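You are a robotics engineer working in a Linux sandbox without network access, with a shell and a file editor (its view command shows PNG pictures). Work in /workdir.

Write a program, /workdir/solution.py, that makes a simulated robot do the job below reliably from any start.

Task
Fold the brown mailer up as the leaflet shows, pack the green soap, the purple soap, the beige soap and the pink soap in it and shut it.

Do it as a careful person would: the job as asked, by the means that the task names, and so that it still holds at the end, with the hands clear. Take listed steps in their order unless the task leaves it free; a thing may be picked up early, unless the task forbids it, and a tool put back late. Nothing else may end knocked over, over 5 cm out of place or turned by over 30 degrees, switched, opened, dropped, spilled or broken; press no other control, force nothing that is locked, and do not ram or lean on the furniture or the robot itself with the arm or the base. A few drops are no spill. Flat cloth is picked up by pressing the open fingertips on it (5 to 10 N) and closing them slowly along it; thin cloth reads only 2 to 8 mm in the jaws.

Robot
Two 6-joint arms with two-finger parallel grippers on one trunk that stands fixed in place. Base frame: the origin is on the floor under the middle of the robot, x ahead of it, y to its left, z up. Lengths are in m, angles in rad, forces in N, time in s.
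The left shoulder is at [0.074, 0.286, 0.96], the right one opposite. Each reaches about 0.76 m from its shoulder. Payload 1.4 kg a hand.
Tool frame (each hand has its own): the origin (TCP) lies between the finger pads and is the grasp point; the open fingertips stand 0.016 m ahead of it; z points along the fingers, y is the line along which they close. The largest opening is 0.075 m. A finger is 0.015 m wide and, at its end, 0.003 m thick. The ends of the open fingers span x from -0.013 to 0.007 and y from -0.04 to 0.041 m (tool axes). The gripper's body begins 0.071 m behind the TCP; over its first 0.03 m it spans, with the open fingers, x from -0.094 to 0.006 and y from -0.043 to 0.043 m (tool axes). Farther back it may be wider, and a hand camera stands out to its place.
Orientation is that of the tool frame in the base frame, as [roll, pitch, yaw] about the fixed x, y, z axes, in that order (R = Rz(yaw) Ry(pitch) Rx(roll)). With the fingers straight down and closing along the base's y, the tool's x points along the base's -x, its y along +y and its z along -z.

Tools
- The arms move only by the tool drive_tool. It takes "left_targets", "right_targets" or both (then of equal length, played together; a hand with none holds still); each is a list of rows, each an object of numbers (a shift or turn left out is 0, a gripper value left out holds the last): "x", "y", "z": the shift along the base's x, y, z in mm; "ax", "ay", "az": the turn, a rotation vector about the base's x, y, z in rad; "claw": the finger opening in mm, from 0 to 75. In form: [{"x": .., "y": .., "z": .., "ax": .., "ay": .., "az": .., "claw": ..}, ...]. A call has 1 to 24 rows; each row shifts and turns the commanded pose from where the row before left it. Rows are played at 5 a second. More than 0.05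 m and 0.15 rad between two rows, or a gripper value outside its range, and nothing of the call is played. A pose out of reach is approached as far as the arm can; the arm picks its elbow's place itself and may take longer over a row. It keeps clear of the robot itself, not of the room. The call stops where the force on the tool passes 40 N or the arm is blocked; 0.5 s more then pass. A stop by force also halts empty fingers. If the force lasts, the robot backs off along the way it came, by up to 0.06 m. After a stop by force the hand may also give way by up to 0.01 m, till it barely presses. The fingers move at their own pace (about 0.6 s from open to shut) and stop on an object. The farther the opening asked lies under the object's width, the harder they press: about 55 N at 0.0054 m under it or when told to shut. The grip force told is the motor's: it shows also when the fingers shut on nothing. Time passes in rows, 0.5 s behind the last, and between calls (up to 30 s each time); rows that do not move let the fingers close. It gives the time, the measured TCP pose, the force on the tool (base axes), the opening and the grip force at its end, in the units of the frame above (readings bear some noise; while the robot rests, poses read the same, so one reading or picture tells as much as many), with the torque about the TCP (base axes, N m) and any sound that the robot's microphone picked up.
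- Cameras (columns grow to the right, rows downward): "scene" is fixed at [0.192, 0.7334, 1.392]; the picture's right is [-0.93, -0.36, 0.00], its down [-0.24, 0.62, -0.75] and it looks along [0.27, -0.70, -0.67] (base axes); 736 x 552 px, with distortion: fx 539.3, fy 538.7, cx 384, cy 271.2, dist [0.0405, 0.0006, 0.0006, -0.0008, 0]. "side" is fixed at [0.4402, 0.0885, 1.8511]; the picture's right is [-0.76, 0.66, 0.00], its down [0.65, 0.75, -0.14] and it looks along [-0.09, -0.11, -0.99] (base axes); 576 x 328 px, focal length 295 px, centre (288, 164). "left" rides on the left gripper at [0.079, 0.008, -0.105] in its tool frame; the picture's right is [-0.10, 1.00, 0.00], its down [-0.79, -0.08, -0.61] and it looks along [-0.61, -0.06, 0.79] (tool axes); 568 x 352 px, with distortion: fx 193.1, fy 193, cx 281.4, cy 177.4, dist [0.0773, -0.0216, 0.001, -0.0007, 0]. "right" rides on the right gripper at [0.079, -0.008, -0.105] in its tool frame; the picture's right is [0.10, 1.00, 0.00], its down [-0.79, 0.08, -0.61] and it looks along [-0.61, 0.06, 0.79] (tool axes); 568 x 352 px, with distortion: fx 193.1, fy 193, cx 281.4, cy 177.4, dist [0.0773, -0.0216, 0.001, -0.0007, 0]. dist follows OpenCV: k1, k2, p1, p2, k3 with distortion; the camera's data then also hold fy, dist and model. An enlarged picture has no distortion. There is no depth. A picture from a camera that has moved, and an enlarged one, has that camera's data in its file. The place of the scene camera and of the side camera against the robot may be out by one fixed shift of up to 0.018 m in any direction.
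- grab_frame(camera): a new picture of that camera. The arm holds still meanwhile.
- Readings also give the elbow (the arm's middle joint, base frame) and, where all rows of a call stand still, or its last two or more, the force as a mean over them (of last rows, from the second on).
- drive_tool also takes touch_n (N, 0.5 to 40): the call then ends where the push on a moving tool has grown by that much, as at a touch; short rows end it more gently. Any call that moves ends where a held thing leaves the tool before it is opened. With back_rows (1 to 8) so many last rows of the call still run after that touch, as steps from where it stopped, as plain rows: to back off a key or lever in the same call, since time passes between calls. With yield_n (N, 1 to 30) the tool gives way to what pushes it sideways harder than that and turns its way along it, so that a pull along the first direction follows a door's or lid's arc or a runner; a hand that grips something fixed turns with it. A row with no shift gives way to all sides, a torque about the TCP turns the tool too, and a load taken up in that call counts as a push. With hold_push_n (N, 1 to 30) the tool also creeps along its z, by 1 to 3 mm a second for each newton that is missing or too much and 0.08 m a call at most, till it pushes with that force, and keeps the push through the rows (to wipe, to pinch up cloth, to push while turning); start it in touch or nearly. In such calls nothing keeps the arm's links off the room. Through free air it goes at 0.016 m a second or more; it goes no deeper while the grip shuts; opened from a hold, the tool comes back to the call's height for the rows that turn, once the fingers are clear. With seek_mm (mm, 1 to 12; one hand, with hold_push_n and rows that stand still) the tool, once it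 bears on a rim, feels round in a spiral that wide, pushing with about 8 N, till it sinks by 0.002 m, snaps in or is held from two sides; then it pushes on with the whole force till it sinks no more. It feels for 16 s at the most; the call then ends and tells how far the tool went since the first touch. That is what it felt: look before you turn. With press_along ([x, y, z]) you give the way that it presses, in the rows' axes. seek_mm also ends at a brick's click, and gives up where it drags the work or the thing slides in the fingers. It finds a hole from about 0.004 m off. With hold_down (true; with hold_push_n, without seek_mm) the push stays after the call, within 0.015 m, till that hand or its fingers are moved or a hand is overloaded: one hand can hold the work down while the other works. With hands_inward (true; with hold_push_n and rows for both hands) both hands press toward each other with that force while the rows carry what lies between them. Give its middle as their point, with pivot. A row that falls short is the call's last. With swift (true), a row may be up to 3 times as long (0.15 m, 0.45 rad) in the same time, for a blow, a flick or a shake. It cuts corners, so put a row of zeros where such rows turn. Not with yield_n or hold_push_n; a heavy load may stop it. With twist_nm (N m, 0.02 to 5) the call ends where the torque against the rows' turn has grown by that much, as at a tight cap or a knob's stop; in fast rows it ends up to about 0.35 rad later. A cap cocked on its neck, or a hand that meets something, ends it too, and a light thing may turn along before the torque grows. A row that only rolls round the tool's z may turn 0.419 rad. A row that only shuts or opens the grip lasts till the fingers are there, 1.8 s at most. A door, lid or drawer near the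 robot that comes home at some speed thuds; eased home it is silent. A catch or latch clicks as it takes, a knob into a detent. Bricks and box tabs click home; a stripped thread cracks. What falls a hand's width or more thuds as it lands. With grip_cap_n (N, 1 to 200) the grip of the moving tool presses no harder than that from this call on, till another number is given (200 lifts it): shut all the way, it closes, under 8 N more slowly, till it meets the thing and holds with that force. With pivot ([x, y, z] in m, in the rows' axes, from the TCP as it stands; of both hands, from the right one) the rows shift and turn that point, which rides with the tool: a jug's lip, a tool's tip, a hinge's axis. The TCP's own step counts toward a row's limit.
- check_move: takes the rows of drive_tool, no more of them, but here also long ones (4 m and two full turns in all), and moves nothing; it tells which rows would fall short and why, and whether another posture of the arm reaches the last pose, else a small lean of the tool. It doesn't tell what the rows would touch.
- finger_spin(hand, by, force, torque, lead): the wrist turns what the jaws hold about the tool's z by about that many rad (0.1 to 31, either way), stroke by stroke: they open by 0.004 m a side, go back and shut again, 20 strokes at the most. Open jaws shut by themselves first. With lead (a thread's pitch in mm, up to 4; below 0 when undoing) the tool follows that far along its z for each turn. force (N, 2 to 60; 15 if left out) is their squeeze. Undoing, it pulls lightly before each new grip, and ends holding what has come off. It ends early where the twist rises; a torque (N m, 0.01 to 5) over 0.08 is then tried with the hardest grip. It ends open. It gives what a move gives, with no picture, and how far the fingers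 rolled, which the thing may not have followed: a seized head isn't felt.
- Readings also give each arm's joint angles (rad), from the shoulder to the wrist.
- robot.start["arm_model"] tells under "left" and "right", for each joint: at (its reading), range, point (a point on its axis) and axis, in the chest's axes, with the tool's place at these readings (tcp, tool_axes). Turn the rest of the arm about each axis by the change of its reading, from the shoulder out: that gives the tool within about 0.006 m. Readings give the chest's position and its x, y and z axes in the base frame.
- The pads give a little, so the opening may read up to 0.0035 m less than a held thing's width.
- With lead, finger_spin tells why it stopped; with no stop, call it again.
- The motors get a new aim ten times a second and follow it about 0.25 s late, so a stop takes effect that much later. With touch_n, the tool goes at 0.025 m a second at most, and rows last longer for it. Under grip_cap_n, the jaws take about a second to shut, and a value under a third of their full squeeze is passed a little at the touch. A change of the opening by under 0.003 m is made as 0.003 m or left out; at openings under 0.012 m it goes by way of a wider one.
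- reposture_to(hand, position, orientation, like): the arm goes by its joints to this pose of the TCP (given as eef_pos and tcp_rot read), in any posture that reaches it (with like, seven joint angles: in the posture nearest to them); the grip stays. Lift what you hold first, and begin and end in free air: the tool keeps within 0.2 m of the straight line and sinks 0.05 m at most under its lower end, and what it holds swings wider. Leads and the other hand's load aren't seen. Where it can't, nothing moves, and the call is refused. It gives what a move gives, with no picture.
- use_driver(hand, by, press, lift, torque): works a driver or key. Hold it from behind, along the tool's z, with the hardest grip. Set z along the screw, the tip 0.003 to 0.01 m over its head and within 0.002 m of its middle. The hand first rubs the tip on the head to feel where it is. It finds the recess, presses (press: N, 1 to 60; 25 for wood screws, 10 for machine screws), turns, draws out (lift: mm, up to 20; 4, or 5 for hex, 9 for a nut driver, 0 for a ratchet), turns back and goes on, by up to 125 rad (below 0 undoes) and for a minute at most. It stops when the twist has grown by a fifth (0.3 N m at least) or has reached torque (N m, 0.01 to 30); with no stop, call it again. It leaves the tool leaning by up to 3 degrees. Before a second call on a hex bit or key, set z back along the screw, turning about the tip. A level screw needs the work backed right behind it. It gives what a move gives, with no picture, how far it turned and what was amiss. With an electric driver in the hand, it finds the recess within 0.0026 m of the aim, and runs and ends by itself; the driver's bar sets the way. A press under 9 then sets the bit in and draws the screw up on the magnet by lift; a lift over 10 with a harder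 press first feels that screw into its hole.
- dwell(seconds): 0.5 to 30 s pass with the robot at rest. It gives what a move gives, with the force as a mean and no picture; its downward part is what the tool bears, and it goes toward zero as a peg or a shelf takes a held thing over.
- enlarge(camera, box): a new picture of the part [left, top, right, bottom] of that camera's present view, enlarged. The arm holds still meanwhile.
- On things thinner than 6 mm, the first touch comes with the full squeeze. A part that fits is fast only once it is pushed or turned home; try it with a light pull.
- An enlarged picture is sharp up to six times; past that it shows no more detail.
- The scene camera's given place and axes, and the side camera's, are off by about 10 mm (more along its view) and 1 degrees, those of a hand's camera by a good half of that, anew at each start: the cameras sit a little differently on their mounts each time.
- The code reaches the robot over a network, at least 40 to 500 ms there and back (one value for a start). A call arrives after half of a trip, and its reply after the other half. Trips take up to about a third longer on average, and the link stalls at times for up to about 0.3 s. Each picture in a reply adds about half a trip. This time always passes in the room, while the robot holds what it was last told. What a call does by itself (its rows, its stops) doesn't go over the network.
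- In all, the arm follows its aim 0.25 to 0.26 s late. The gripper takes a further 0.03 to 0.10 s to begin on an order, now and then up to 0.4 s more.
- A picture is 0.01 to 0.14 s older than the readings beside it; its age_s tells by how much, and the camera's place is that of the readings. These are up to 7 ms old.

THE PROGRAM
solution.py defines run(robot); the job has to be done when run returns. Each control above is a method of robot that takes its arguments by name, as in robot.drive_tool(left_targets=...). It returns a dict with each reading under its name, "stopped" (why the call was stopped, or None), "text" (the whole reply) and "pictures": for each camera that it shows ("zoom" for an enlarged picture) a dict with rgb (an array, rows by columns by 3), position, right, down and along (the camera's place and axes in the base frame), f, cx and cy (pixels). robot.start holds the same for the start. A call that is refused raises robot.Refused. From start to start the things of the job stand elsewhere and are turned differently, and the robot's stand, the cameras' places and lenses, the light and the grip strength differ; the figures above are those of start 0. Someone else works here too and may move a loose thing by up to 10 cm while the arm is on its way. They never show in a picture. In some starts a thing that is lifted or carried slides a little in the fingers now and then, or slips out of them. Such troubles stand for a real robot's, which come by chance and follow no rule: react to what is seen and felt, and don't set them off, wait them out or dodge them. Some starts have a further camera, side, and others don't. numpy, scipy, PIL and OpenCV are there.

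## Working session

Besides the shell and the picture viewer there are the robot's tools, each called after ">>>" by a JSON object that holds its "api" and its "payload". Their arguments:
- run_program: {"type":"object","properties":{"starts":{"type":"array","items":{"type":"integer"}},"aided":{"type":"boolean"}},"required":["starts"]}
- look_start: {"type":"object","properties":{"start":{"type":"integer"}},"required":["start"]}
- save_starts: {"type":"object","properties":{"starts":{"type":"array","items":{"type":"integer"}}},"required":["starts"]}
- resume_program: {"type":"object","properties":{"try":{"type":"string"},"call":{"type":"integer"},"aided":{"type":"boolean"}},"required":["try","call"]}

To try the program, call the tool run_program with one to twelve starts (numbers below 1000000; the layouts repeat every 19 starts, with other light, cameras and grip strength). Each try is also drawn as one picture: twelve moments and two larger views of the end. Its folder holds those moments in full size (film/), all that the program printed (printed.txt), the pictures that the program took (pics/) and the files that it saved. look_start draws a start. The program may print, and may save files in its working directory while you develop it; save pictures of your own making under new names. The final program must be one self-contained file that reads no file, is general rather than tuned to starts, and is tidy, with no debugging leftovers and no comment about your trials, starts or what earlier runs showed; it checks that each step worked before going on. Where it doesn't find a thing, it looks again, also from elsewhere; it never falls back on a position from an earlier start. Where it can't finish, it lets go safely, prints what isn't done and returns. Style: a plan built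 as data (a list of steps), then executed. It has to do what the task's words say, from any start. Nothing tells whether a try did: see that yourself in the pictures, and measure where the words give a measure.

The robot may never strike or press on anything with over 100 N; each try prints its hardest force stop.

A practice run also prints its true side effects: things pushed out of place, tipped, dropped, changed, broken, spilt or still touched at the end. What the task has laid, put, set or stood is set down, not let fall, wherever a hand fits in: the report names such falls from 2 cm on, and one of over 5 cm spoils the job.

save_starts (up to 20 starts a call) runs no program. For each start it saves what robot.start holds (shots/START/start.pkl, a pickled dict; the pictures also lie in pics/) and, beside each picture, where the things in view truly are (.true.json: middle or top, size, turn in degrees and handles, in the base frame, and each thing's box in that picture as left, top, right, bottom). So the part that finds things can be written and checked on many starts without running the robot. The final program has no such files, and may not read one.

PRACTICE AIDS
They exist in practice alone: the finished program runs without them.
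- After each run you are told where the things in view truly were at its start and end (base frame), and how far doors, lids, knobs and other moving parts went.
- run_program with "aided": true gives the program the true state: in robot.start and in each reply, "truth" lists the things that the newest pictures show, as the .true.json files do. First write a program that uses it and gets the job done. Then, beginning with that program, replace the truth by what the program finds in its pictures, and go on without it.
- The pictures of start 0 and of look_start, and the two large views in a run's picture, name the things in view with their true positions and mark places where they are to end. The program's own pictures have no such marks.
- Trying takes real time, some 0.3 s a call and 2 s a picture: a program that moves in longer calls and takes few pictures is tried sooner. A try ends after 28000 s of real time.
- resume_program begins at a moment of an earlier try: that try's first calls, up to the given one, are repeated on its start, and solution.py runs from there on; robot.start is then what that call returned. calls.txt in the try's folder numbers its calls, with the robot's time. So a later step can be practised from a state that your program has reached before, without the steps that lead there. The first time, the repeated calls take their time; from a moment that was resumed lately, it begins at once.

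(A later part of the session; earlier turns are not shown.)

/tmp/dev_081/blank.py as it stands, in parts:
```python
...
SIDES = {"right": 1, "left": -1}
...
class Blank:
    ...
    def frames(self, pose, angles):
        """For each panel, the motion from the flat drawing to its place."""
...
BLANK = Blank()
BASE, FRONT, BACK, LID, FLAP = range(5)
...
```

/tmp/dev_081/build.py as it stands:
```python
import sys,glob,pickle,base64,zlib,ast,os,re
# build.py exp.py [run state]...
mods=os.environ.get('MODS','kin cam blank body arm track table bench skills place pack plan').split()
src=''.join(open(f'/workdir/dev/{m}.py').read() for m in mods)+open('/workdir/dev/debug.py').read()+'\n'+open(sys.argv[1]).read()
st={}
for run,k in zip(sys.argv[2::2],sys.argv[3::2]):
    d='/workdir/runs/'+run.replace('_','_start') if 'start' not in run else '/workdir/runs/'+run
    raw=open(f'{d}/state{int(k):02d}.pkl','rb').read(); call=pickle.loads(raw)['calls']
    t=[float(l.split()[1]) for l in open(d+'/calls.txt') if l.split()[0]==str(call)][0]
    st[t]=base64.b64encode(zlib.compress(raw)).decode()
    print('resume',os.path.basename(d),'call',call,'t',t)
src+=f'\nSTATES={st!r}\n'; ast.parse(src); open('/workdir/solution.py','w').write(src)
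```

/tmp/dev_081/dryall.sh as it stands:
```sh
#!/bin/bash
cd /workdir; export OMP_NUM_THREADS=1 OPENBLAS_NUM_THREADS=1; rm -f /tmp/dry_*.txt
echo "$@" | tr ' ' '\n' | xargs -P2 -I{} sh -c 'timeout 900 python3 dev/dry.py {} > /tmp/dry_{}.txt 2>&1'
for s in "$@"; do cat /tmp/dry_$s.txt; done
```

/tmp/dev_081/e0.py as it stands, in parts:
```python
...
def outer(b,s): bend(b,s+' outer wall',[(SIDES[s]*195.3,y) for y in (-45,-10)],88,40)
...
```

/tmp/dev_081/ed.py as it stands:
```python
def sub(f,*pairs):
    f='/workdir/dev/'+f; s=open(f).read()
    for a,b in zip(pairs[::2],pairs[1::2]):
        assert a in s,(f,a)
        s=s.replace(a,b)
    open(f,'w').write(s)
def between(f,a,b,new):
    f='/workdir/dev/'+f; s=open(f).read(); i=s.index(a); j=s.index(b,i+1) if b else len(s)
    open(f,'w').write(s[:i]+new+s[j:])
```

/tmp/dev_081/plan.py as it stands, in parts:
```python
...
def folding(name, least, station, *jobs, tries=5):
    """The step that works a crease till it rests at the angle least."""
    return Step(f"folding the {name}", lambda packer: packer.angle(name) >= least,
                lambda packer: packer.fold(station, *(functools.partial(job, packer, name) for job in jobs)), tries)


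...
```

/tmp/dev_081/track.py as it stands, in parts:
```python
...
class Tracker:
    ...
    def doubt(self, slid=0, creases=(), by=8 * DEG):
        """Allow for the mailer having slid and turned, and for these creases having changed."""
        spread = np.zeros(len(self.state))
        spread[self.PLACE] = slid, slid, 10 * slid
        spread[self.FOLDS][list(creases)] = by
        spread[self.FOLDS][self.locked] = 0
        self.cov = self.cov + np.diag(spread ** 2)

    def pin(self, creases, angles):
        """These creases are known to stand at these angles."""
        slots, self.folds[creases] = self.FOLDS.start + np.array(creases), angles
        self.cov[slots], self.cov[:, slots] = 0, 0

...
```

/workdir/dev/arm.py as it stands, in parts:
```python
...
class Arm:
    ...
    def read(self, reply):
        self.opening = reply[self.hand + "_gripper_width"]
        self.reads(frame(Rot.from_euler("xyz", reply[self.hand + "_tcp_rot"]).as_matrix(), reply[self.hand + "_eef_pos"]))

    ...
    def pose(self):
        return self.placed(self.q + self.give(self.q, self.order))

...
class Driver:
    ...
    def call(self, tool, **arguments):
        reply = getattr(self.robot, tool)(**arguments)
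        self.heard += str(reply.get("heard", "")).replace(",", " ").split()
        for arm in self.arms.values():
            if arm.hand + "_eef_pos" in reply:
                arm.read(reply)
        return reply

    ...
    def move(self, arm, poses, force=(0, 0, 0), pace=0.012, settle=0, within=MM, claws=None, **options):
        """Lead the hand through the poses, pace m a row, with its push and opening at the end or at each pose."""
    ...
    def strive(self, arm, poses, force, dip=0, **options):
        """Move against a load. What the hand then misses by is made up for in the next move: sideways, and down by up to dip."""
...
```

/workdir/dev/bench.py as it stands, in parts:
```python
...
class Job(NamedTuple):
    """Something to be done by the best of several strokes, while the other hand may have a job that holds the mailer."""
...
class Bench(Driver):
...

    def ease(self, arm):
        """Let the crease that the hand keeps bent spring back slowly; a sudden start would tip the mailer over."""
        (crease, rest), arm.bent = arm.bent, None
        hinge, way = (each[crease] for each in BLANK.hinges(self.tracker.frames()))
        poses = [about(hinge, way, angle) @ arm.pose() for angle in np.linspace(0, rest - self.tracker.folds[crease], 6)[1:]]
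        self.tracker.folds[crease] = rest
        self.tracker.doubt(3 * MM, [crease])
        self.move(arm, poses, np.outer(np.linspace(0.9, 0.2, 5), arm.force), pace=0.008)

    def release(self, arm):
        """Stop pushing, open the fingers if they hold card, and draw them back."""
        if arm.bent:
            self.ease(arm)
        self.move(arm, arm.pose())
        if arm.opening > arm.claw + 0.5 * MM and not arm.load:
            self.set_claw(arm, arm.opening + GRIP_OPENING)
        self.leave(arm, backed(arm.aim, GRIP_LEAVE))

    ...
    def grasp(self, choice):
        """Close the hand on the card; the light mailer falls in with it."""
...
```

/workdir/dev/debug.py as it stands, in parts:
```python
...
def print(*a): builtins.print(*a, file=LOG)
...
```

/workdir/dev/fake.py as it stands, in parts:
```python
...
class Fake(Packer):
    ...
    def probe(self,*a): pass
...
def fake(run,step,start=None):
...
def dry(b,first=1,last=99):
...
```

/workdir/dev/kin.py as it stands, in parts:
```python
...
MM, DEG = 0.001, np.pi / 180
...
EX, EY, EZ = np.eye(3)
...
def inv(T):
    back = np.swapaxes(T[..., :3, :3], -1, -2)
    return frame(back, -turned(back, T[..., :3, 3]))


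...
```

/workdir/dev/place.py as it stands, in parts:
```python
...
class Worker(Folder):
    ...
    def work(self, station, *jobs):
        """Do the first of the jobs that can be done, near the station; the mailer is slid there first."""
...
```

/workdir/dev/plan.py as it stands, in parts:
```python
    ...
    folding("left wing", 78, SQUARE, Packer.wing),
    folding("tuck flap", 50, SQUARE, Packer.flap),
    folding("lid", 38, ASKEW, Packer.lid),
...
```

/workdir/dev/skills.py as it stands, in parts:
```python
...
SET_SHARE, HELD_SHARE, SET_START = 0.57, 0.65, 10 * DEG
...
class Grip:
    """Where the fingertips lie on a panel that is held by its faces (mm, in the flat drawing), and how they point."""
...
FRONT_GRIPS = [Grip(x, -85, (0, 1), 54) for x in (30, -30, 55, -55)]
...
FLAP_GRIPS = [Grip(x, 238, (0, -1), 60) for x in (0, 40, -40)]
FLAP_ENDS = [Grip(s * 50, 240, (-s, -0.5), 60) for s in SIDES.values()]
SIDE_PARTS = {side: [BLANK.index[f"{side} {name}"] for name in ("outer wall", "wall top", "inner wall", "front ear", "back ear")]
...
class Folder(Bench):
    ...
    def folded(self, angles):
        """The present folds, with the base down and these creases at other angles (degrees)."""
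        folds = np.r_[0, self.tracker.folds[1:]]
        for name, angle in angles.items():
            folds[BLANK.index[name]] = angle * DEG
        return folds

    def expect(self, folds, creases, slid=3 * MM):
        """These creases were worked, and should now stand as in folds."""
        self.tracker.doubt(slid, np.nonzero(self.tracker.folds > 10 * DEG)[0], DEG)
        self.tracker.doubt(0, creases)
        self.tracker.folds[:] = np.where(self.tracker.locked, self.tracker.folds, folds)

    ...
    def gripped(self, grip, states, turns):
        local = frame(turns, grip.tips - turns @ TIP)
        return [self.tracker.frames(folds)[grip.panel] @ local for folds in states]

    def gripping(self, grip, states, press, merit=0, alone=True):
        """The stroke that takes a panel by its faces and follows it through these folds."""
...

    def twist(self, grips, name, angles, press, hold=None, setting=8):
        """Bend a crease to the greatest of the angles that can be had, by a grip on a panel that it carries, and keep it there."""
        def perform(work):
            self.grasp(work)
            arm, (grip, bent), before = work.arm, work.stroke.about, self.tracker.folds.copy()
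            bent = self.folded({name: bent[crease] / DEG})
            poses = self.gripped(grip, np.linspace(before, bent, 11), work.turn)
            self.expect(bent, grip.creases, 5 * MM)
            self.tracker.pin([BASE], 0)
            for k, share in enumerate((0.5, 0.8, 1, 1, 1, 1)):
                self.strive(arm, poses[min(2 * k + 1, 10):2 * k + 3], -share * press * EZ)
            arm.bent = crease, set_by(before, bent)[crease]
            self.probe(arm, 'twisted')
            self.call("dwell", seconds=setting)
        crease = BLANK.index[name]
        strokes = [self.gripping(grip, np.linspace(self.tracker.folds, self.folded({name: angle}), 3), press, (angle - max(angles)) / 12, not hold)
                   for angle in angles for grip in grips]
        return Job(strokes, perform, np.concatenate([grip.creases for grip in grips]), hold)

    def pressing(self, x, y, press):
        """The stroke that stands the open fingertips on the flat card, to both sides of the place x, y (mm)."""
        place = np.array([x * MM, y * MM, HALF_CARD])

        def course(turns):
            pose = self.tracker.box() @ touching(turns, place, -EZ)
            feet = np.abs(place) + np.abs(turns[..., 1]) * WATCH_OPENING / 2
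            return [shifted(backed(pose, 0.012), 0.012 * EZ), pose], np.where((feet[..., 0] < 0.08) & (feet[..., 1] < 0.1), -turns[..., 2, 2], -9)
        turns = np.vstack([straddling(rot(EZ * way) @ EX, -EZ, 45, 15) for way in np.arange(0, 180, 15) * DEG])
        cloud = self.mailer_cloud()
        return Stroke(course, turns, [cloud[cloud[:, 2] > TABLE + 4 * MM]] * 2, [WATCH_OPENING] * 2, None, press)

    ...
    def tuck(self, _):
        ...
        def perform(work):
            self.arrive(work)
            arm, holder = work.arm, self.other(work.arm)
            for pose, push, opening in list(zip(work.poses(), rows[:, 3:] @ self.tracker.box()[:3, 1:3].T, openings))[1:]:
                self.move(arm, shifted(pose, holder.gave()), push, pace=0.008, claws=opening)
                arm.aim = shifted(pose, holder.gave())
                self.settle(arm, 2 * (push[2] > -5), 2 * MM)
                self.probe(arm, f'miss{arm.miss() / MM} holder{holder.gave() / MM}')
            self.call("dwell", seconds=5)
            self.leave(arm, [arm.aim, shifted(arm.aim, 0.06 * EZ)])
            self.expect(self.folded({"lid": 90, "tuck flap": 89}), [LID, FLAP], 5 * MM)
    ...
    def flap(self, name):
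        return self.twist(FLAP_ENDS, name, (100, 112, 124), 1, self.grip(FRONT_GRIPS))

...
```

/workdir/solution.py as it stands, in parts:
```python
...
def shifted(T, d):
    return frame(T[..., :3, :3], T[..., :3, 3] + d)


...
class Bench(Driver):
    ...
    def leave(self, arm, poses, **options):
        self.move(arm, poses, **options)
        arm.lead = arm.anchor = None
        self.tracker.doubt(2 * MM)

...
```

```bash
cd /workdir; cat dev/ed.py; grep -n "HELD_SHARE\|SET_SHARE\|set_by\|\.bent" dev/*.py | cut -c1-170; cat dev/arm.py
```

```text
def sub(f,*pairs):
    f='/workdir/dev/'+f; s=open(f).read()
    for a,b in zip(pairs[::2],pairs[1::2]):
        assert a in s,(f,a)
        s=s.replace(a,b)
    open(f,'w').write(s)
def between(f,a,b,new):
    f='/workdir/dev/'+f; s=open(f).read(); i=s.index(a); j=s.index(b,i+1) if b else len(s)
    open(f,'w').write(s[:i]+new+s[j:])
dev/arm.py:31:        self.bent = None        # while it keeps a crease bent: that crease, and the angle at which it would rest
dev/bench.py:249:        (crease, rest), arm.bent = arm.bent, None
dev/bench.py:258:        if arm.bent:
dev/debug.py:31:        a.bent = a.card_tint = a.load = a.lead = a.anchor = None; a.__dict__.update({k: v for k, v in copy.deepcopy(s['arms'][h]).items() if k != 'holds'}
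dev/fake.py:45:        a.bent=a.load=a.lead=a.anchor=None; a.__dict__.update({k:v for k,v in s['arms'][h].items() if k!='holds'})
dev/skills.py:5:SET_SHARE, HELD_SHARE, SET_START = 0.57, 0.65, 10 * DEG
dev/skills.py:9:def set_by(rest, angle, share=SET_SHARE):
dev/skills.py:15:    return CREASE_STIFFNESS * (folds - set_by(rest, folds))
dev/skills.py:143:            self.expect(set_by(self.tracker.folds, self.folded({name: work.stroke.about / DEG})), [BLANK.index[name]], 5 * MM)
dev/skills.py:182:            arm.bent = crease, set_by(before, bent)[crease]
dev/skills.py:262:            arm, spot, rest = work.arm, work.stroke.about, set_by(before, keys[-1], HELD_SHARE)
dev/skills.py:303:            self.expect(set_by(before, ironed, HELD_SHARE), SIDE_PARTS[side])
dev/skills.py:333:            sprung = set_by(self.folded({}), rolled, HELD_SHARE)
dev/skills.py:354:            if self.other(arm).bent:
dev/skills.py:357:                    self.other(arm).bent = None
dev/skills.py:399:            arm, poses, rest = work.arm, work.poses(), set_by(keys[0], keys[-1])


# ---------------------------------------------------------------- soft joints

STIFFNESS = np.array([80, 80, 80, 10, 10, 10.0])
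FRICTION_LAG = np.array([7, 19, 18, 21, 15, 14]) * 1e-3
FLEX = np.array([0.2, 0.6, 0.6, 4.6, 2.7, 0.8]) * 1e-3
PLAY = np.array([3.1, 1.6, 1.1, 0.8, 1.5, 0.7]) * 1e-3
STAND, ZEROS, LEFTOVER, ERRORS = slice(0, 5), slice(5, 11), slice(11, 17), 17
ERROR_MEAN = np.r_[0, 0, 0, 0, -20, 0, 3, 5, -5, -4, -4, np.zeros(6)] * 1e-3
ERROR_SPREAD = np.r_[8, 4, 4, 5, 8, 8, 12, 10, 50, 20, 40, 0.8, 0.8, 0.8, 5, 5, 5] * 1e-3
TOOL_SHIFT = frame(p=(-0.5 * MM, 0, -1.4 * MM))
MOST_LEAD = 20 * MM
ROW = ("x", "y", "z", "ax", "ay", "az", "claw")
MOUNTS = {"left": frame(rot([-0.495, -0.548, 1.601]), (0.079, 0.008, -0.1045)),
          "right": frame(rot([-0.533, -0.485, 1.415]), (0.079, -0.008, -0.1045))}


class Arm:
    """One arm: what it reads, what it was told, and where its hand truly is by the errors found so far."""

    def __init__(self, hand, reply):
        self.hand, self.errors, self.mount, self.card_tint = hand, ERROR_MEAN.copy(), MOUNTS[hand], None
        self.read(reply)
        self.told_mount = inv(self.reading) @ View(reply["pictures"][hand]).pose
        self.order, self.way, self.force = self.q, np.zeros(6), np.zeros(3)
        self.lag = {1: FRICTION_LAG.copy(), -1: FRICTION_LAG.copy()}
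        self.claw, self.aim = self.opening, self.pose()
        self.lead = None        # while it is at work on something: how far it has to aim beyond where it is to be
        self.anchor = None      # while it holds the mailer: where its fingertips were at first
        self.bent = None        # while it keeps a crease bent: that crease, and the angle at which it would rest
        self.load = None

    @property
    def holds(self):
        return self.anchor is not None

    def read(self, reply):
        self.opening = reply[self.hand + "_gripper_width"]
        self.reads(frame(Rot.from_euler("xyz", reply[self.hand + "_tcp_rot"]).as_matrix(), reply[self.hand + "_eef_pos"]))

    def reads(self, pose):
        self.reading, self.q = pose, joints(self.hand, pose)

    def stand(self, errors):
        return shifted(about(SHOULDER[self.hand], [*errors[3:5], 0], 1), errors[:3])

    def placed(self, q, errors=None):
        """True hand poses for joint readings, without the give under load."""
        errors = self.errors if errors is None else errors
        return self.stand(errors) @ chain(self.hand, q + errors[ZEROS])[0] @ nudge(TOOL_SHIFT, errors[LEFTOVER])

    def solve(self, poses):
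        nominal = inv(self.stand(self.errors)) @ poses @ inv(nudge(TOOL_SHIFT, self.errors[LEFTOVER]))
        return joints(self.hand, nominal) - self.errors[ZEROS]

    def give(self, q, order):
        load = weight(self.hand, q) - (order - q) * STIFFNESS
        return FLEX * load + PLAY * np.tanh(load / (STIFFNESS * 0.003))

    def pose(self):
        return self.placed(self.q + self.give(self.q, self.order))

    def lags(self, way):
        return np.where(way > 0, self.lag[1], self.lag[-1]) * way

    def spring(self, q, force):
        return torques(self.hand, q, force) / STIFFNESS

    def strained(self, q, press):
        """The order that makes the hand bear down so hard at these joint angles."""
        return q + self.spring(q, -press * EZ)

    def orders(self, poses, forces):
        """Joint orders that lead through the poses with these pushes, ahead of the joints' friction."""
        held, out = self.q, []
        for goal, force in zip(self.solve(np.array(poses)), forces):
            spring = self.spring(goal, force)
            goal = goal - self.give(goal, goal + spring + self.lags(self.way))
            self.way = np.where(np.abs(goal - held) > 0.002, np.sign(goal - held), self.way)
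            held = np.where((goal - held) * self.way > 0, goal, held)
            out.append(goal + spring + self.lags(self.way))
        self.aim, self.force = poses[-1], forces[-1]
        return out

    def correction(self):
        """An order that takes the hand the rest of the way to its aim."""
        goal = self.solve(self.aim) - self.give(self.q, self.order)
        short, spring = goal - self.q, self.spring(self.q, self.force)
        spent = self.order - self.q - spring
        moving = np.abs(short) > 0.0012 * np.array([1, 1, 1, 1.5, 2, 4])
        self.way = np.where(moving, np.sign(short), self.way)
        lag = np.where(spent * self.way > 0.7 * FRICTION_LAG, spent, self.lags(self.way))
        return np.where(moving, goal + lag, self.q + 0.7 * spent) + spring

    def learn_lags(self, before):
        """Take the friction of the joints that have just moved through free air from how far they trail."""
        trail = np.clip((self.order - self.q) * self.way, 0.3 * FRICTION_LAG, 2.5 * FRICTION_LAG)
        for way, lag in self.lag.items():
            lag += np.where((self.way == way) & ((self.q - before) * way > 0.03), 0.5 * (trail - lag), 0)

    def miss(self):
        return apply(self.pose(), TIP) - apply(self.aim, TIP)

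    def gave(self):
        """How far a holding hand has been pushed aside."""
        return (apply(self.reading, TIP) - self.anchor) * [1, 1, 0] if self.holds else np.zeros(3)

    def effort(self):
        """The push at the fingertips that the motors' effort stands for, friction included."""
        lever = self.spring(self.q, np.eye(3)).T
        return np.linalg.lstsq(lever / FRICTION_LAG[:, None], (self.order - self.q) / FRICTION_LAG, rcond=None)[0]


def rows_for(arm, orders, claws):
    """The rows that take the arm through these orders, and the order toward which each one leads."""
    poses = chain(arm.hand, np.array([arm.order, *orders]))[0]
    steps = np.hstack([np.diff(poses[:, :3, 3], axis=0) / MM, rotvec(poses[1:, :3, :3] @ inv(poses[:-1])[:, :3, :3])])
    parts = 1 + np.maximum(norm(steps[:, :3]) / 49, norm(steps[:, 3:]) / 0.148).astype(int)
    toward = np.repeat(np.arange(len(orders)), parts)
    table = np.column_stack([steps / parts[:, None], np.divide(claws, MM)])
    return [dict(zip(ROW, row)) for row in table[toward].tolist()], toward


class Driver:
    """Moves the arms through the robot's tools."""

    def __init__(self, robot):
        self.robot, self.heard = robot, []
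        self.arms = {hand: Arm(hand, robot.start) for hand in HANDS}

    def other(self, arm):
        return self.arms[OTHER[arm.hand]]

    def shoot(self, arm):
        view = View(self.call("grab_frame", camera=arm.hand)["pictures"][arm.hand])
        arm.reads(view.pose @ inv(arm.told_mount))
        return view

    def call(self, tool, **arguments):
        reply = getattr(self.robot, tool)(**arguments)
        self.heard += str(reply.get("heard", "")).replace(",", " ").split()
        for arm in self.arms.values():
            if arm.hand + "_eef_pos" in reply:
                arm.read(reply)
        return reply

    def restart(self, stopped=None):
        """Make the arms' orders known again, where they stand; the hand that holds the mailer takes up its push again."""
        for arm in self.arms.values():
            here, order = arm.reading, arm.order
            self.call("reposture_to", hand=arm.hand, position=here[:3, 3].tolist(),
                      orientation=Rot.from_matrix(here[:3, :3]).as_euler("xyz").tolist())
            arm.order = joints(arm.hand, here)
            if arm.holds and arm is not stopped:
                self.call("drive_tool", **{arm.hand + "_targets": rows_for(arm, [order], [arm.claw])[0]})
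                arm.order = order

    def play(self, arm, orders, claws, patience=2, **options):
        """Play a list of joint orders, each with its opening. Work on the card goes on after a harmless stop."""
        claws = np.clip(np.broadcast_to(claws, len(orders)), 0, 0.075)
        rows, toward = rows_for(arm, orders, claws)
        arm.order, arm.claw = orders[-1], claws[-1]
        for i in range(0, len(rows), 24):
            reply = self.call("drive_tool", **{arm.hand + "_targets": rows[i:i + 24]}, **options)
            stop = reply["stopped"]
            if stop or "out of reach" in reply["text"]:
                self.restart(arm)
                if not patience or stop and (arm.lead is None or arm.load or "force" in stop):
                    arm.aim, arm.force = arm.pose(), np.zeros(3)
                    raise Trouble(stop or "the arm fell short")
                left = toward[i + int(row[1]) - 1:] if (row := re.search(r"row (\d+)", stop or "")) else toward[i + 24:]
                if len(left):
                    self.play(arm, orders[left[0]:], claws[left[0]:], patience - 1, **options)
                return

    def move(self, arm, poses, force=(0, 0, 0), pace=0.012, settle=0, within=MM, claws=None, **options):
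        """Lead the hand through the poses, pace m a row, with its push and opening at the end or at each pose."""
        poses = [arm.aim] + list(np.reshape(poses, (-1, 4, 4)))
        forces = np.vstack([arm.force, np.broadcast_to(force, (len(poses) - 1, 3))])
        claws = np.r_[arm.claw, np.broadcast_to(arm.claw if claws is None else claws, len(poses) - 1)]
        rows = [max(norm(b[:3, 3] - a[:3, 3]) / pace, norm(rotvec(b[:3, :3] @ a[:3, :3].T)) / min(8 * pace, 0.13), 1e-3)
                for a, b in zip(poses, poses[1:])]
        clock = np.r_[0, np.cumsum(np.max([rows, norm(np.diff(forces, axis=0)) / 8, np.abs(np.diff(claws)) / pace], 0))]
        at = np.interp(np.r_[np.linspace(0, clock[-1], int(clock[-1]) + 2)[1:], clock[-1]], clock, np.arange(len(poses)))
        legs = np.minimum(at.astype(int), len(poses) - 2)
        forces = forces[legs] + (at - legs)[:, None] * (forces[legs + 1] - forces[legs])
        orders = arm.orders([blend(poses[i], poses[i + 1], t - i) for i, t in zip(legs, at)], forces)
        self.play(arm, orders, np.interp(at, np.arange(len(poses)), claws), **options)
        self.settle(arm, settle, within)

    def settle(self, arm, times, within=MM):
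        for _ in range(times):
            if norm(arm.miss()) > within and norm(arm.effort() - arm.force) < 14:
                self.play(arm, [arm.correction()] * 2, arm.claw)

    def strive(self, arm, poses, force, dip=0, **options):
        """Move against a load. What the hand then misses by is made up for in the next move: sideways, and down by up to dip."""
        poses = shifted(np.reshape(poses, (-1, 4, 4)), self.other(arm).gave())
        self.move(arm, shifted(poses, arm.lead), force, pace=0.008, **options)
        miss = apply(arm.pose(), TIP) - apply(poses[-1], TIP)
        self.note(arm, f'miss{self.tracker.box()[:3, :3].T @ miss / MM} lead{self.tracker.box()[:3, :3].T @ arm.lead / MM}')
        arm.lead = np.clip(arm.lead - 0.6 * miss, (-MOST_LEAD, -MOST_LEAD, -dip), (MOST_LEAD, MOST_LEAD, 0))
        return miss

    def set_claw(self, arm, opening, **options):
        self.play(arm, [arm.order] * 3, opening, **options)
```

```bash
cd /workdir; cat > /tmp/p.py <<'E'
exec(open('/workdir/dev/ed.py').read())
sub('skills.py','SET_SHARE, HELD_SHARE, SET_START = 0.57, 0.65, 10 * DEG\n','',
'''def set_by(rest, angle, share=SET_SHARE):
    """Where creases come to rest once they have been bent to the angle; they keep more of it when held there."""
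    return np.maximum(rest, share * (angle - SET_START))''',
'''def set_by(rest, angle, seconds=0):
    """Where creases come to rest once they have been bent to the angle; they keep more of it when held there for some seconds."""
    return np.maximum(rest, np.interp(seconds, (0, 8, 30), (0.57, 0.65, 0.7)) * (angle - 10 * DEG))''',
'set_by(before, keys[-1], HELD_SHARE)','set_by(before, keys[-1], 8)',
'set_by(before, ironed, HELD_SHARE)','set_by(before, ironed, 15)',
'set_by(self.folded({}), rolled, HELD_SHARE)','set_by(self.folded({}), rolled, 8)',
'FLAP_ENDS = [Grip(s * 50, 240, (-s, -0.5), 60) for s in SIDES.values()]','FLAP_TIPS = [Grip(x, 245, (0, -1), 66) for x in (0, 25, -25)]',
'return self.twist(FLAP_ENDS, name, (100, 112, 124), 1, self.grip(FRONT_GRIPS))','return self.twist(FLAP_TIPS, name, (100, 106, 112), 4, setting=25, lid=self.angle("lid") - 10)')
between('skills.py','    def twist(','    def pressing(','''    def twist(self, grips, name, angles, press, hold=None, setting=8, **others):
        """Bend a crease to the greatest of the angles that can be had, by a grip on a panel that it carries, and keep it there.
        Other creases between it and the base may be bent along with it."""
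        def perform(work):
            self.grasp(work)
            arm, (grip, planned), before = work.arm, work.stroke.about, self.tracker.folds.copy()
            bent = self.folded({**others, name: planned[creases[-1]] / DEG})
            poses = self.gripped(grip, np.linspace(before, bent, 11), work.turn)
            self.expect(bent, grip.creases, 5 * MM)
            self.tracker.pin([BASE], 0)
            for k, share in enumerate((0.5, 0.8, 1, 1, 1, 1)):
                self.strive(arm, poses[min(2 * k + 1, 10):2 * k + 3], -share * press * EZ)
            arm.bent = creases, set_by(before, bent, setting)[creases]
            self.probe(arm, 'twisted')
            self.call("dwell", seconds=setting)
        creases = [BLANK.index[each] for each in (*others, name)]
        strokes = [self.gripping(grip, np.linspace(self.tracker.folds, self.folded({**others, name: angle}), 3), press, (angle - max(angles)) / 12, not hold)
                   for angle in angles for grip in grips]
        return Job(strokes, perform, np.concatenate([grip.creases for grip in grips]), hold)

''')
between('bench.py','    def ease(','    def release(','''    def ease(self, arm):
        """Let the creases that the hand keeps bent spring back slowly; a sudden start would tip the mailer over."""
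        (creases, rests), arm.bent, bent = arm.bent, None, self.tracker.folds.copy()
        grip = inv(self.tracker.frames()[creases[-1]]) @ arm.pose()
        self.tracker.folds[creases] = rests
        self.tracker.doubt(3 * MM, creases)
        poses = [self.tracker.frames(folds)[creases[-1]] @ grip for folds in np.linspace(bent, self.tracker.folds, 6)[1:]]
        self.move(arm, poses, np.outer(np.linspace(0.9, 0.2, 5), arm.force), pace=0.008)

''')
sub('arm.py','# while it keeps a crease bent: that crease, and the angle at which it would rest','# while it keeps creases bent: those creases, and the angles at which they would rest')
sub('plan.py','folding("tuck flap", 50,','folding("tuck flap", 55,')
E
python3 /tmp/p.py; cat > /tmp/f2.py <<'E'
exec(open('/workdir/dev/fake.py').read())
for st,s in ((27,11),(29,0),(25,16)):
  b=fake('081',st,s); dry(b,20); print(b.tracker.folds/DEG)
E
python3 /tmp/f2.py; cat dev/pack.py
```

```text
20t 21C(41,8,-34)S 22t ok
[ 0.  89.5 90.  90.  89.  89.5 89.5 89.5 83.5 96.2 87.7 89.5 89.5 89.5 83.5 96.2 88. ]
20t 21C(42,8,-33)S 22t ok
[ 0.  89.5 90.  90.  89.  89.5 89.5 89.5 83.5 96.2 91.  89.5 89.5 89.5 83.5 96.2 88.1]
20t 21c(41,7,-38)S 22t ok
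[ 0.  89.5 90.  90.  89.  89.5 89.5 89.5 83.5 96.2 86.2 89.5 89.5 89.5 83.5 96.2 82.7]


# ---------------------------------------------------------------- packing

class Slot(NamedTuple):
    """A soap's place in the mailer, where the fingertips lie on it (mm), and the leans that keep the hand off the lid."""

    place: tuple
    tips: tuple
    leans: tuple


class Load(NamedTuple):
    """A soap in a hand; its poses are turned so that the fingers close along their x."""

    name: str
    turn: float
    held: np.ndarray
    origin: np.ndarray
    goal: np.ndarray    # where it is to lie, if not in the mailer


SLOTS = dict(zip(SOAP_TINTS, [Slot((x, 26, 11), (0, -11, 0), (39, 42)) for x in (-32, 32)]
                 + [Slot((x, -22, 11), (0, -1, -2), (18, 21, 15)) for x in (-32, 32)]))
SOAP_GRIP, SOAP_ROOM, SOAP_SQUEEZE, SOAP_LET_GO = 20, 14 * MM, 8 * MM, 6 * MM
SOAP_VIEWPOINTS = np.array([(0.3, 0, -0.9), (0.4, 0.6, -0.7), (0.4, -0.6, -0.7), (0.75, 0, -0.65)])


def span(turn):
    return np.abs(rot(EZ * turn) @ SOAP)[0]


class Packer(Worker):
    """The ways in which the hands find the soaps and put them in the mailer."""

    def note_soaps(self, sight, name):
        """Take this soap's place from the picture, and those of the others on the tray that aren't known yet."""
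        self.soaps[name] = pose = find_soap(sight, name, self.soaps[name])
        if pose is not None and np.all(np.abs(apply(inv(self.tracker.box()), pose[:3, 3])[:2]) < (0.055, 0.04)):
            self.packed.add(name)
        for other in (other for other, known in self.soaps.items() if known is None and other != name):
            pose = find_soap(sight, other, None)
            if pose is not None and norm(MAP[self.tray] - pose[:3, 3]).min() < 0.03:
                self.soaps[other] = pose

    def seek(self, name):
        """Look for the soap where it was last, then on the tray, in the mailer and between the two."""
        box, tray, last = self.tracker.box(), MAP[self.tray].mean(0), self.soaps[name]
        for way in SOAP_VIEWPOINTS:
            for target in ([] if last is None else [last[:3, 3]]) + [tray, box[:3, 3], (tray + box[:3, 3]) / 2]:
                inside = norm(target - box[:3, 3]) < 0.07
                sight = self.sight(self.watch(list(self.arms.values()), target, way + inside * (0.6 * box[:3, 1] - EZ), 0.24))
                self.tracker.update([sight])
                self.note_soaps(sight, name)
                if self.soaps[name] is not None:
                    return
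        raise Trouble(f"the {name} is nowhere to be seen")

    def putting(self, name, goal, held):
        """Tool poses that take the soap, so held, from above its goal down onto it."""
        if goal is None:
            x, y, z = SLOTS[name].place
            way = self.tracker.box() @ frame(p=np.array([(x, -25, 80), (x, y - 6, z + 22), (x, y - 5, z + 4), (x, y, z)]) * MM)
        else:
            way = shifted(goal, np.outer([60, 22, 4, 0], EZ) * MM)
        return [pose @ inv(held) for pose in way]

    def moving(self, name, turn, tips, leans, goal=None, origin=None):
        """The stroke that takes the soap, with the fingertips at this place on it, and sets it down."""
        def course(turns):
            local = frame(turns, np.array(tips) * MM - turns @ TIP)
            taken = (self.soaps[name] if origin is None else origin) @ frame(rot(EZ * turn)) @ local
            return [shifted(taken, 0.055 * EZ), taken, *self.putting(name, goal, inv(local))], -turns[..., 2, 2]
        turns = np.array([rot(EX * lean * DEG) @ axes(-EZ, -EY) for lean in leans])
        scenes = [self.mailer_cloud()] * 3 + [NOTHING] * 3
        return Stroke(course, turns, scenes, [span(turn) + SOAP_ROOM] * 2 + [span(turn)] * 4, (name, turn, goal), takes=self.soaps[name][:3, 3])

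    def packing(self, name):
        """Pick the soap up, in a grip that also suits its place in the mailer."""
        return Job([self.moving(name, turn, *SLOTS[name][1:]) for turn in (0, np.pi)], self.take)

    def shifting(self, name):
        """Pick the soap up, to lay it where it is or on a free part of the tray, turned so that it can be packed from there."""
        others = [pose[:3, 3] for each, pose in self.soaps.items() if pose is not None and each != name] + [NOTHING[0]]
        free = without(MAP[ndimage.binary_erosion(self.tray, iterations=8)] * [1, 1, 0] + ON_TRAY * EZ, others, 0.07)
        arm, goals = self.arms["right" if MAP[self.tray][:, 1].mean() < 0.1 else "left"], []
        for place in [*free[np.argsort(norm(free - SHOULDER[arm.hand] - 0.39 * EX))[:1]], self.soaps[name][:3, 3]]:
            outward = np.arctan2(*(place - SHOULDER[arm.hand])[1::-1]) - np.pi / 2
            for aside in range(-60, 61, 15):
                goal = frame(rot(EZ * (outward + aside * DEG)), place)
                if again := self.best(arm, [self.moving(name, 0, *SLOTS[name][1:], goal, goal)]):
                    goals.append((again.score, goal))
        goals = [goal for _, goal in sorted(goals, key=lambda each: -each[0])]
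        return Job([self.moving(name, turn * DEG, (0, 0, -2), range(0, 49, 6), goal @ frame(rot(EZ * (turn + end) * DEG)))
                    for goal in goals[:4] for turn in (0, 90, 180, 270) for end in (0, 180)], self.take)

    def take(self, work):
        arm, (name, turn, goal) = work.arm, work.stroke.about
        self.travel(arm, work.poses()[0], span(turn) + SOAP_ROOM)
        for _ in range(3):
            self.soaps[name], _ = fit_soap(self.sight(arm), name, self.soaps[name], NEARBY)
            if self.soaps[name] is None:
                raise Trouble(f"the {name} isn't where it was")
            off = norm(work.poses()[0][:3, 3] - arm.aim[:3, 3])
            self.move(arm, work.poses()[0], settle=1, within=2 * MM)
            if off < 8 * MM:
                break
        taken, origin, arm.lead = work.poses()[1], self.soaps[name] @ frame(rot(EZ * turn)), np.zeros(3)
        self.move(arm, shifted(taken, 0.022 * EZ), pace=0.01, settle=1, within=2 * MM)
        self.move(arm, taken, pace=0.008, settle=1)
        self.probe(arm, f'at soap miss{arm.miss() / MM}')
        for _ in range(2):
            self.set_claw(arm, span(turn) - SOAP_SQUEEZE, grip_cap_n=SOAP_GRIP)
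        self.soaps[name] = None
        if abs(arm.opening + MM - span(turn)) > 4 * MM:
            self.set_claw(arm, span(turn) + SOAP_ROOM)
            raise Trouble(f"the fingers missed the {name}")
        arm.load = Load(name, turn, inv(taken) @ origin, origin, goal)
        self.leave(arm, shifted(taken, 0.07 * EZ))

    def put(self, arm):
        """Carry the held soap to its goal and set it down; if it comes to lie on something, draw it off that."""
        name, turn, held, _, goal = arm.load
        self.travel(arm, self.putting(name, goal, held)[0], arm.claw)
        if goal is None:
            self.look(arm)
        poses = np.array(self.putting(name, goal, held))
        self.move(arm, poses[0], settle=1, within=2 * MM)
        self.move(arm, poses[1], pace=0.01, settle=2, within=2 * MM)
        if arm.opening < span(turn) - 5 * MM:
            arm.load = None
            self.move(arm, poses[0])
            raise Trouble(f"the {name} has slipped out")
        self.move(arm, poses[2], pace=0.005)
        if arm.miss()[2] > 9 * MM:
            self.move(arm, shifted(poses[1:3], -7 * MM * self.tracker.box()[:3, 1]), pace=0.005)
        self.move(arm, poses[3], -3 * EZ, pace=0.005)
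        self.probe(arm, f'put miss{arm.miss() / MM}')
        if arm.miss()[2] > 13 * MM:
            self.move(arm, poses[1::-1])
            raise Trouble(f"something is in the way of the {name}")
        self.set_claw(arm, span(turn) + SOAP_LET_GO)
        arm.load, self.soaps[name] = None, poses[-1] @ held @ frame(rot(-EZ * turn))
        self.move(arm, poses[1::-1])
        self.tracker.doubt(3 * MM)

    def pack(self, station, name):
        """Take the soap a step on its way into the mailer, and see where it lies then."""
        if not any(arm.load for arm in self.arms.values()):
            if self.soaps[name] is None:
                return self.seek(name)
            try:
                self.work(station, lambda: self.packing(name))
            except OutOfReach:
                self.work(None, lambda: self.shifting(name))
        self.put(next(arm for arm in self.arms.values() if arm.load))
        self.seek(name)

    def recover(self):
        if self.tray is not None:
            self.survey()

    def retire(self):
        """Set down what is still held, and take the hands away."""
        for arm in self.arms.values():
            with contextlib.suppress(Trouble, self.robot.Refused):
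                self.let_go()
                if arm.load:
                    arm.load = arm.load._replace(goal=arm.load.origin)
                    self.put(arm)
                self.park(arm)
```

```bash
cd /workdir; cat > /tmp/p.py <<'E'
exec(open('/workdir/dev/ed.py').read())
sub('skills.py','''            self.call("dwell", seconds=5)
            self.leave(arm, [arm.aim, shifted(arm.aim, 0.06 * EZ)])''','''            self.call("dwell", seconds=30)
            self.leave(arm, [arm.aim, shifted(arm.aim, 0.06 * EZ)])''')
E
python3 /tmp/p.py; echo "DBG.stop=99; DBG.notes=1" > /tmp/e.py; python3 dev/build.py /tmp/e.py; python3 -c "
import ast;ast.parse(open('solution.py').read())"; wc solution.py; (dev/dryall.sh $(seq 0 18) > /tmp/dryall.txt 2>&1 &)
```

```text
  2393  15823 127859 solution.py
```

>>> {"api": "run_program", "payload": {"starts": [19,20,21,22,23,24,27,28,29,31], "aided": true}}

```text
start 19: the program ran to its end; ended at 2031 s after 1094 calls; force stops 0; side effects: none; picture: runs/082_start19/film.png
truly, at the start (base frame, m): brown mailer middle [0.339, 0.204, 0.741], turned -64.0 degrees; green soap middle [0.52, -0.24, 0.754], turned 100.0 degrees; brown mailer inside top [0.342, 0.206, 0.742], turned -64.0 degrees; purple soap middle [0.5, -0.164, 0.754], turned 103.0 degrees; beige soap middle [0.45, -0.258, 0.754], turned 106.0 degrees; pink soap middle [0.43, -0.182, 0.754], turned 109.0 degrees; brown mailer right front ear middle [0.314, 0.071, 0.741], turned to -0.0 degrees (shut 90.0, open 0.0); brown mailer front wall middle [0.265, 0.168, 0.741], turned to 0.0 degrees (shut 90.0, open 0.0); brown mailer right outer wall middle [0.388, 0.102, 0.741], turned to -0.0 degrees (shut 90.0, open 0.0); brown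 mailer right wall top middle [0.401, 0.076, 0.741], turned to 0.0 degrees (shut 90.0, open 0.0); brown mailer right inner wall middle [0.414, 0.05, 0.741], turned to 0.0 degrees (shut 90.0, open 0.0); brown mailer right back ear middle [0.459, 0.142, 0.741], turned to 0.0 degrees (shut 90.0, open 0.0); brown mailer back wall middle [0.413, 0.24, 0.741], turned to -0.0 degrees (shut 90.0, open 0.0); brown mailer left front ear middle [0.218, 0.266, 0.741], turned to -0.0 degrees (shut 90.0, open 0.0); brown mailer left outer wall middle [0.289, 0.306, 0.741], turned to -0.0 degrees (shut 90.0, open 0.0); brown mailer left wall top middle [0.276, 0.332, 0.741], turned to 0.0 degrees (shut 90.0, open 0.0)
truly, at the end (base frame, m): brown mailer middle [0.409, 0.076, 0.741], turned -35.0 degrees; green soap middle [0.396, 0.117, 0.752], turned 149.0 degrees; brown mailer inside top [0.411, 0.079, 0.742], turned -35.0 degrees; purple soap middle [0.448, 0.078, 0.752], turned 147.0 degrees; beige soap middle [0.37, 0.075, 0.752], turned 146.0 degrees; pink soap middle [0.425, 0.042, 0.752], turned 146.0 degrees; brown mailer left back ear middle [0.358, 0.15, 0.766], turned to 89.5 degrees (shut 90.0, open 0.0); green soap tray middle [0.475, -0.211, 0.745], turned 105.0 degrees; pink face cloth middle [0.61, 0.644, 0.758], its own corners [[0.585, 0.66, 0.743], [0.484, 0.636, 0.745], [0.524, 0.619, 0.763], [0.68, 0.566, 0.743]], 36% lying open; brown mailer left wall top middle [0.34, 0.124, 0.794], turned to 84.5 degrees (shut 90.0, open 0.0); brown mailer left outer wall middle [0.337, 0.126, 0.768], turned to 89.5 degrees (shut 90.0, open 0.0); brown mailer left inner wall middle [0.342, 0.122, 0.769], turned to 94.6 degrees (shut 90.0, open 0.0); brown mailer left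 lid wing middle [0.345, 0.12, 0.772], turned to 88.8 degrees (shut 90.0, open 0.0); brown mailer back wall middle [0.441, 0.122, 0.768], turned to 90.8 degrees (shut 90.0, open 0.0); brown mailer left front ear middle [0.322, 0.098, 0.766], turned to 89.5 degrees (shut 90.0, open 0.0); brown mailer lid middle [0.41, 0.077, 0.792], turned to 91.5 degrees (shut 90.0, open 0.0)
truly, parts that move: brown mailer right front ear turns from 90 (shut) to 0 (open) degrees: -0 at the start, -13.6 to 144.8 on the way, 89.5 at the end; brown mailer front wall turns from 90 (shut) to 0 (open) degrees: 0 at the start, 0 to 142.5 on the way, 89.4 at the end; brown mailer right outer wall turns from 90 (shut) to 0 (open) degrees: -0 at the start, -0 to 90.5 on the way, 89.5 at the end; brown mailer right wall top turns from 90 (shut) to 0 (open) degrees: 0 at the start, -0.7 to 99.7 on the way, 83.9 at the end; brown mailer right inner wall turns from 90 (shut) to 0 (open) degrees: 0 at the start, -0.6 to 107.3 on the way, 95.2 at the end; brown mailer right back ear turns from 90 (shut) to 0 (open) degrees: 0 at the start, 0 to 142.6 on the way, 89.5 at the end; brown mailer back wall turns from 90 (shut) to 0 (open) degrees: -0 at the start, -0 to 91.2 on the way, 90.8 at the end; brown mailer left front ear turns from 90 (shut) to 0 (open) degrees: -0 at the start, -13.4 to 150.8 on the way, 89.5 at the end
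OK t2031 real4282  0 1pbb 2 3cpb 4pb 5ht 6b 7b 8b 9b 10ci 11rs 12i 13r 14ct 15t 16t 17t 18cb 19b 20t 21cs 22t

start 20: the program ran to its end; ended at 1024 s after 545 calls; force stops 0; side effects: none; picture: runs/082_start20/film.png
truly, at the start (base frame, m): brown mailer middle [0.437, 0.117, 0.741], turned -19.0 degrees; green soap middle [0.524, -0.123, 0.754], turned -177.0 degrees; brown mailer inside top [0.439, 0.121, 0.742], turned -19.0 degrees; purple soap middle [0.447, -0.133, 0.754], turned -174.0 degrees; beige soap middle [0.533, -0.194, 0.754], turned -171.0 degrees; pink soap middle [0.456, -0.204, 0.754], turned -168.0 degrees; brown mailer left front ear middle [0.308, 0.077, 0.741], turned to -0.0 degrees (shut 90.0, open 0.0); brown mailer left outer wall middle [0.33, 0.155, 0.741], turned to -0.0 degrees (shut 90.0, open 0.0); brown mailer left wall top middle [0.303, 0.164, 0.741], turned to 0.0 degrees (shut 90.0, open 0.0); brown mailer left inner wall middle [0.276, 0.174, 0.741], turned to 0.0 degrees (shut 90.0, open 0.0); brown mailer front wall middle [0.41, 0.04, 0.741], turned to 0.0 degrees (shut 90.0, open 0.0); brown mailer left back ear middle [0.362, 0.23, 0.741], turned to 0.0 degrees (shut 90.0, open 0.0); green soap tray middle [0.49, -0.163, 0.745], turned -173.0 degrees; brown mailer back wall middle [0.465, 0.195, 0.741], turned to -0.0 degrees (shut 90.0, open 0.0); brown mailer left lid wing middle [0.401, 0.305, 0.741], turned to 0.0 degrees (shut 90.0, open 0.0); brown mailer right front ear middle [0.513, 0.005, 0.741], turned to -0.0 degrees (shut 90.0, open 0.0)
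truly, at the end (base frame, m): brown mailer middle [0.402, 0.061, 0.741], turned -90.0 degrees; green soap middle [0.524, -0.123, 0.754], turned -177.0 degrees; brown mailer inside top [0.406, 0.061, 0.742], turned -90.0 degrees; purple soap middle [0.447, -0.133, 0.754], turned -174.0 degrees; beige soap middle [0.533, -0.194, 0.754], turned -171.0 degrees; pink soap middle [0.456, -0.204, 0.754], turned -168.0 degrees; brown mailer left inner wall middle [0.402, 0.196, 0.81], turned to 4.4 degrees (shut 90.0, open 0.0); brown mailer left wall top middle [0.402, 0.183, 0.784], turned to 10.7 degrees (shut 90.0, open 0.0); brown mailer left outer wall middle [0.402, 0.165, 0.762], turned to 50.3 degrees (shut 90.0, open 0.0); brown mailer left front ear middle [0.368, 0.148, 0.768], turned to 84.0 degrees (shut 90.0, open 0.0); brown mailer left back ear middle [0.464, 0.149, 0.776], turned to 83.5 degrees (shut 90.0, open 0.0); green soap tray middle [0.49, -0.163, 0.745], turned -173.0 degrees; brown mailer left lid wing middle [0.547, 0.158, 0.805], turned to 0.6 degrees (shut 90.0, open 0.0); brown mailer right inner wall middle [0.402, -0.07, 0.811], turned to 2.5 degrees (shut 90.0, open 0.0)
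truly, parts that move: brown mailer left front ear turns from 90 (shut) to 0 (open) degrees: -0 at the start, -21.6 to 150.7 on the way, 84 at the end; brown mailer left outer wall turns from 90 (shut) to 0 (open) degrees: -0 at the start, -12.6 to 90.5 on the way, 50.3 at the end; brown mailer left wall top turns from 90 (shut) to 0 (open) degrees: 0 at the start, -3.4 to 27 on the way, 10.7 at the end; brown mailer left inner wall turns from 90 (shut) to 0 (open) degrees: 0 at the start, -2.3 to 16.5 on the way, 4.4 at the end; brown mailer front wall turns from 90 (shut) to 0 (open) degrees: 0 at the start, 0 to 145.2 on the way, 86.4 at the end; brown mailer left back ear turns from 90 (shut) to 0 (open) degrees: 0 at the start, 0 to 144.6 on the way, 83.5 at the end; brown mailer back wall turns from 90 (shut) to 0 (open) degrees: -0 at the start, -0.2 to 79.2 on the way, 35.9 at the end; brown mailer left lid wing turns from 90 (shut) to 0 (open) degrees: 0 at the start, 0 to 0.7 on the way, 0.6 at the end
FAIL t1024 real2240  0 1ppb 2 3cpb 4pb 5h 6b 7b 8b 9cbb 10!!!!!

start 21: the program ran to its end; ended at 1969 s after 1164 calls; force stops 0; side effects: none; picture: runs/082_start21/film.png
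truly, at the start (base frame, m): brown mailer middle [0.356, 0.137, 0.741], turned -114.0 degrees; green soap middle [0.367, -0.236, 0.754], turned -153.0 degrees; brown mailer inside top [0.359, 0.136, 0.742], turned -114.0 degrees; purple soap middle [0.301, -0.276, 0.754], turned -150.0 degrees; beige soap middle [0.405, -0.297, 0.754], turned -147.0 degrees; pink soap middle [0.338, -0.338, 0.754], turned -144.0 degrees; brown mailer right wall top middle [0.298, 0.007, 0.741], turned to 0.0 degrees (shut 90.0, open 0.0); brown mailer right inner wall middle [0.286, -0.019, 0.741], turned to 0.0 degrees (shut 90.0, open 0.0); brown mailer right outer wall middle [0.31, 0.034, 0.741], turned to -0.0 degrees (shut 90.0, open 0.0); brown mailer right front ear middle [0.237, 0.071, 0.741], turned to -0.0 degrees (shut 90.0, open 0.0); brown mailer right back ear middle [0.386, 0.005, 0.741], turned to 0.0 degrees (shut 90.0, open 0.0); green soap tray middle [0.353, -0.287, 0.745], turned -148.0 degrees; brown mailer front wall middle [0.281, 0.171, 0.741], turned to 0.0 degrees (shut 90.0, open 0.0); brown mailer back wall middle [0.431, 0.104, 0.741], turned to -0.0 degrees (shut 90.0, open 0.0); brown mailer right lid wing middle [0.468, -0.018, 0.741], turned to 0.0 degrees (shut 90.0, open 0.0); brown mailer lid middle [0.505, 0.071, 0.741], turned to -0.0 degrees (shut 90.0, open 0.0)
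truly, at the end (base frame, m): brown mailer middle [0.43, 0.085, 0.741], turned -39.0 degrees; green soap middle [0.42, 0.129, 0.752], turned -38.0 degrees; brown mailer inside top [0.432, 0.088, 0.742], turned -39.0 degrees; purple soap middle [0.469, 0.087, 0.752], turned -41.0 degrees; beige soap middle [0.389, 0.086, 0.752], turned -40.0 degrees; pink soap middle [0.436, 0.04, 0.752], turned -39.0 degrees; green soap tray middle [0.353, -0.287, 0.745], turned -148.0 degrees; pink face cloth middle [0.61, 0.594, 0.758], its own corners [[0.585, 0.61, 0.743], [0.484, 0.586, 0.745], [0.524, 0.569, 0.763], [0.68, 0.516, 0.743]], 36% lying open; brown mailer left back ear middle [0.384, 0.163, 0.766], turned to 89.5 degrees (shut 90.0, open 0.0); brown mailer left wall top middle [0.364, 0.139, 0.794], turned to 84.2 degrees (shut 90.0, open 0.0); brown mailer left outer wall middle [0.362, 0.14, 0.768], turned to 89.5 degrees (shut 90.0, open 0.0); brown mailer left inner wall middle [0.367, 0.136, 0.769], turned to 95.0 degrees (shut 90.0, open 0.0); brown mailer left lid wing middle [0.37, 0.134, 0.772], turned to 88.8 degrees (shut 90.0, open 0.0); brown mailer left front ear middle [0.344, 0.114, 0.766], turned to 89.5 degrees (shut 90.0, open 0.0); brown mailer back wall middle [0.465, 0.128, 0.768], turned to 90.8 degrees (shut 90.0, open 0.0); brown mailer lid middle [0.43, 0.085, 0.792], turned to 91.5 degrees (shut 90.0, open 0.0)
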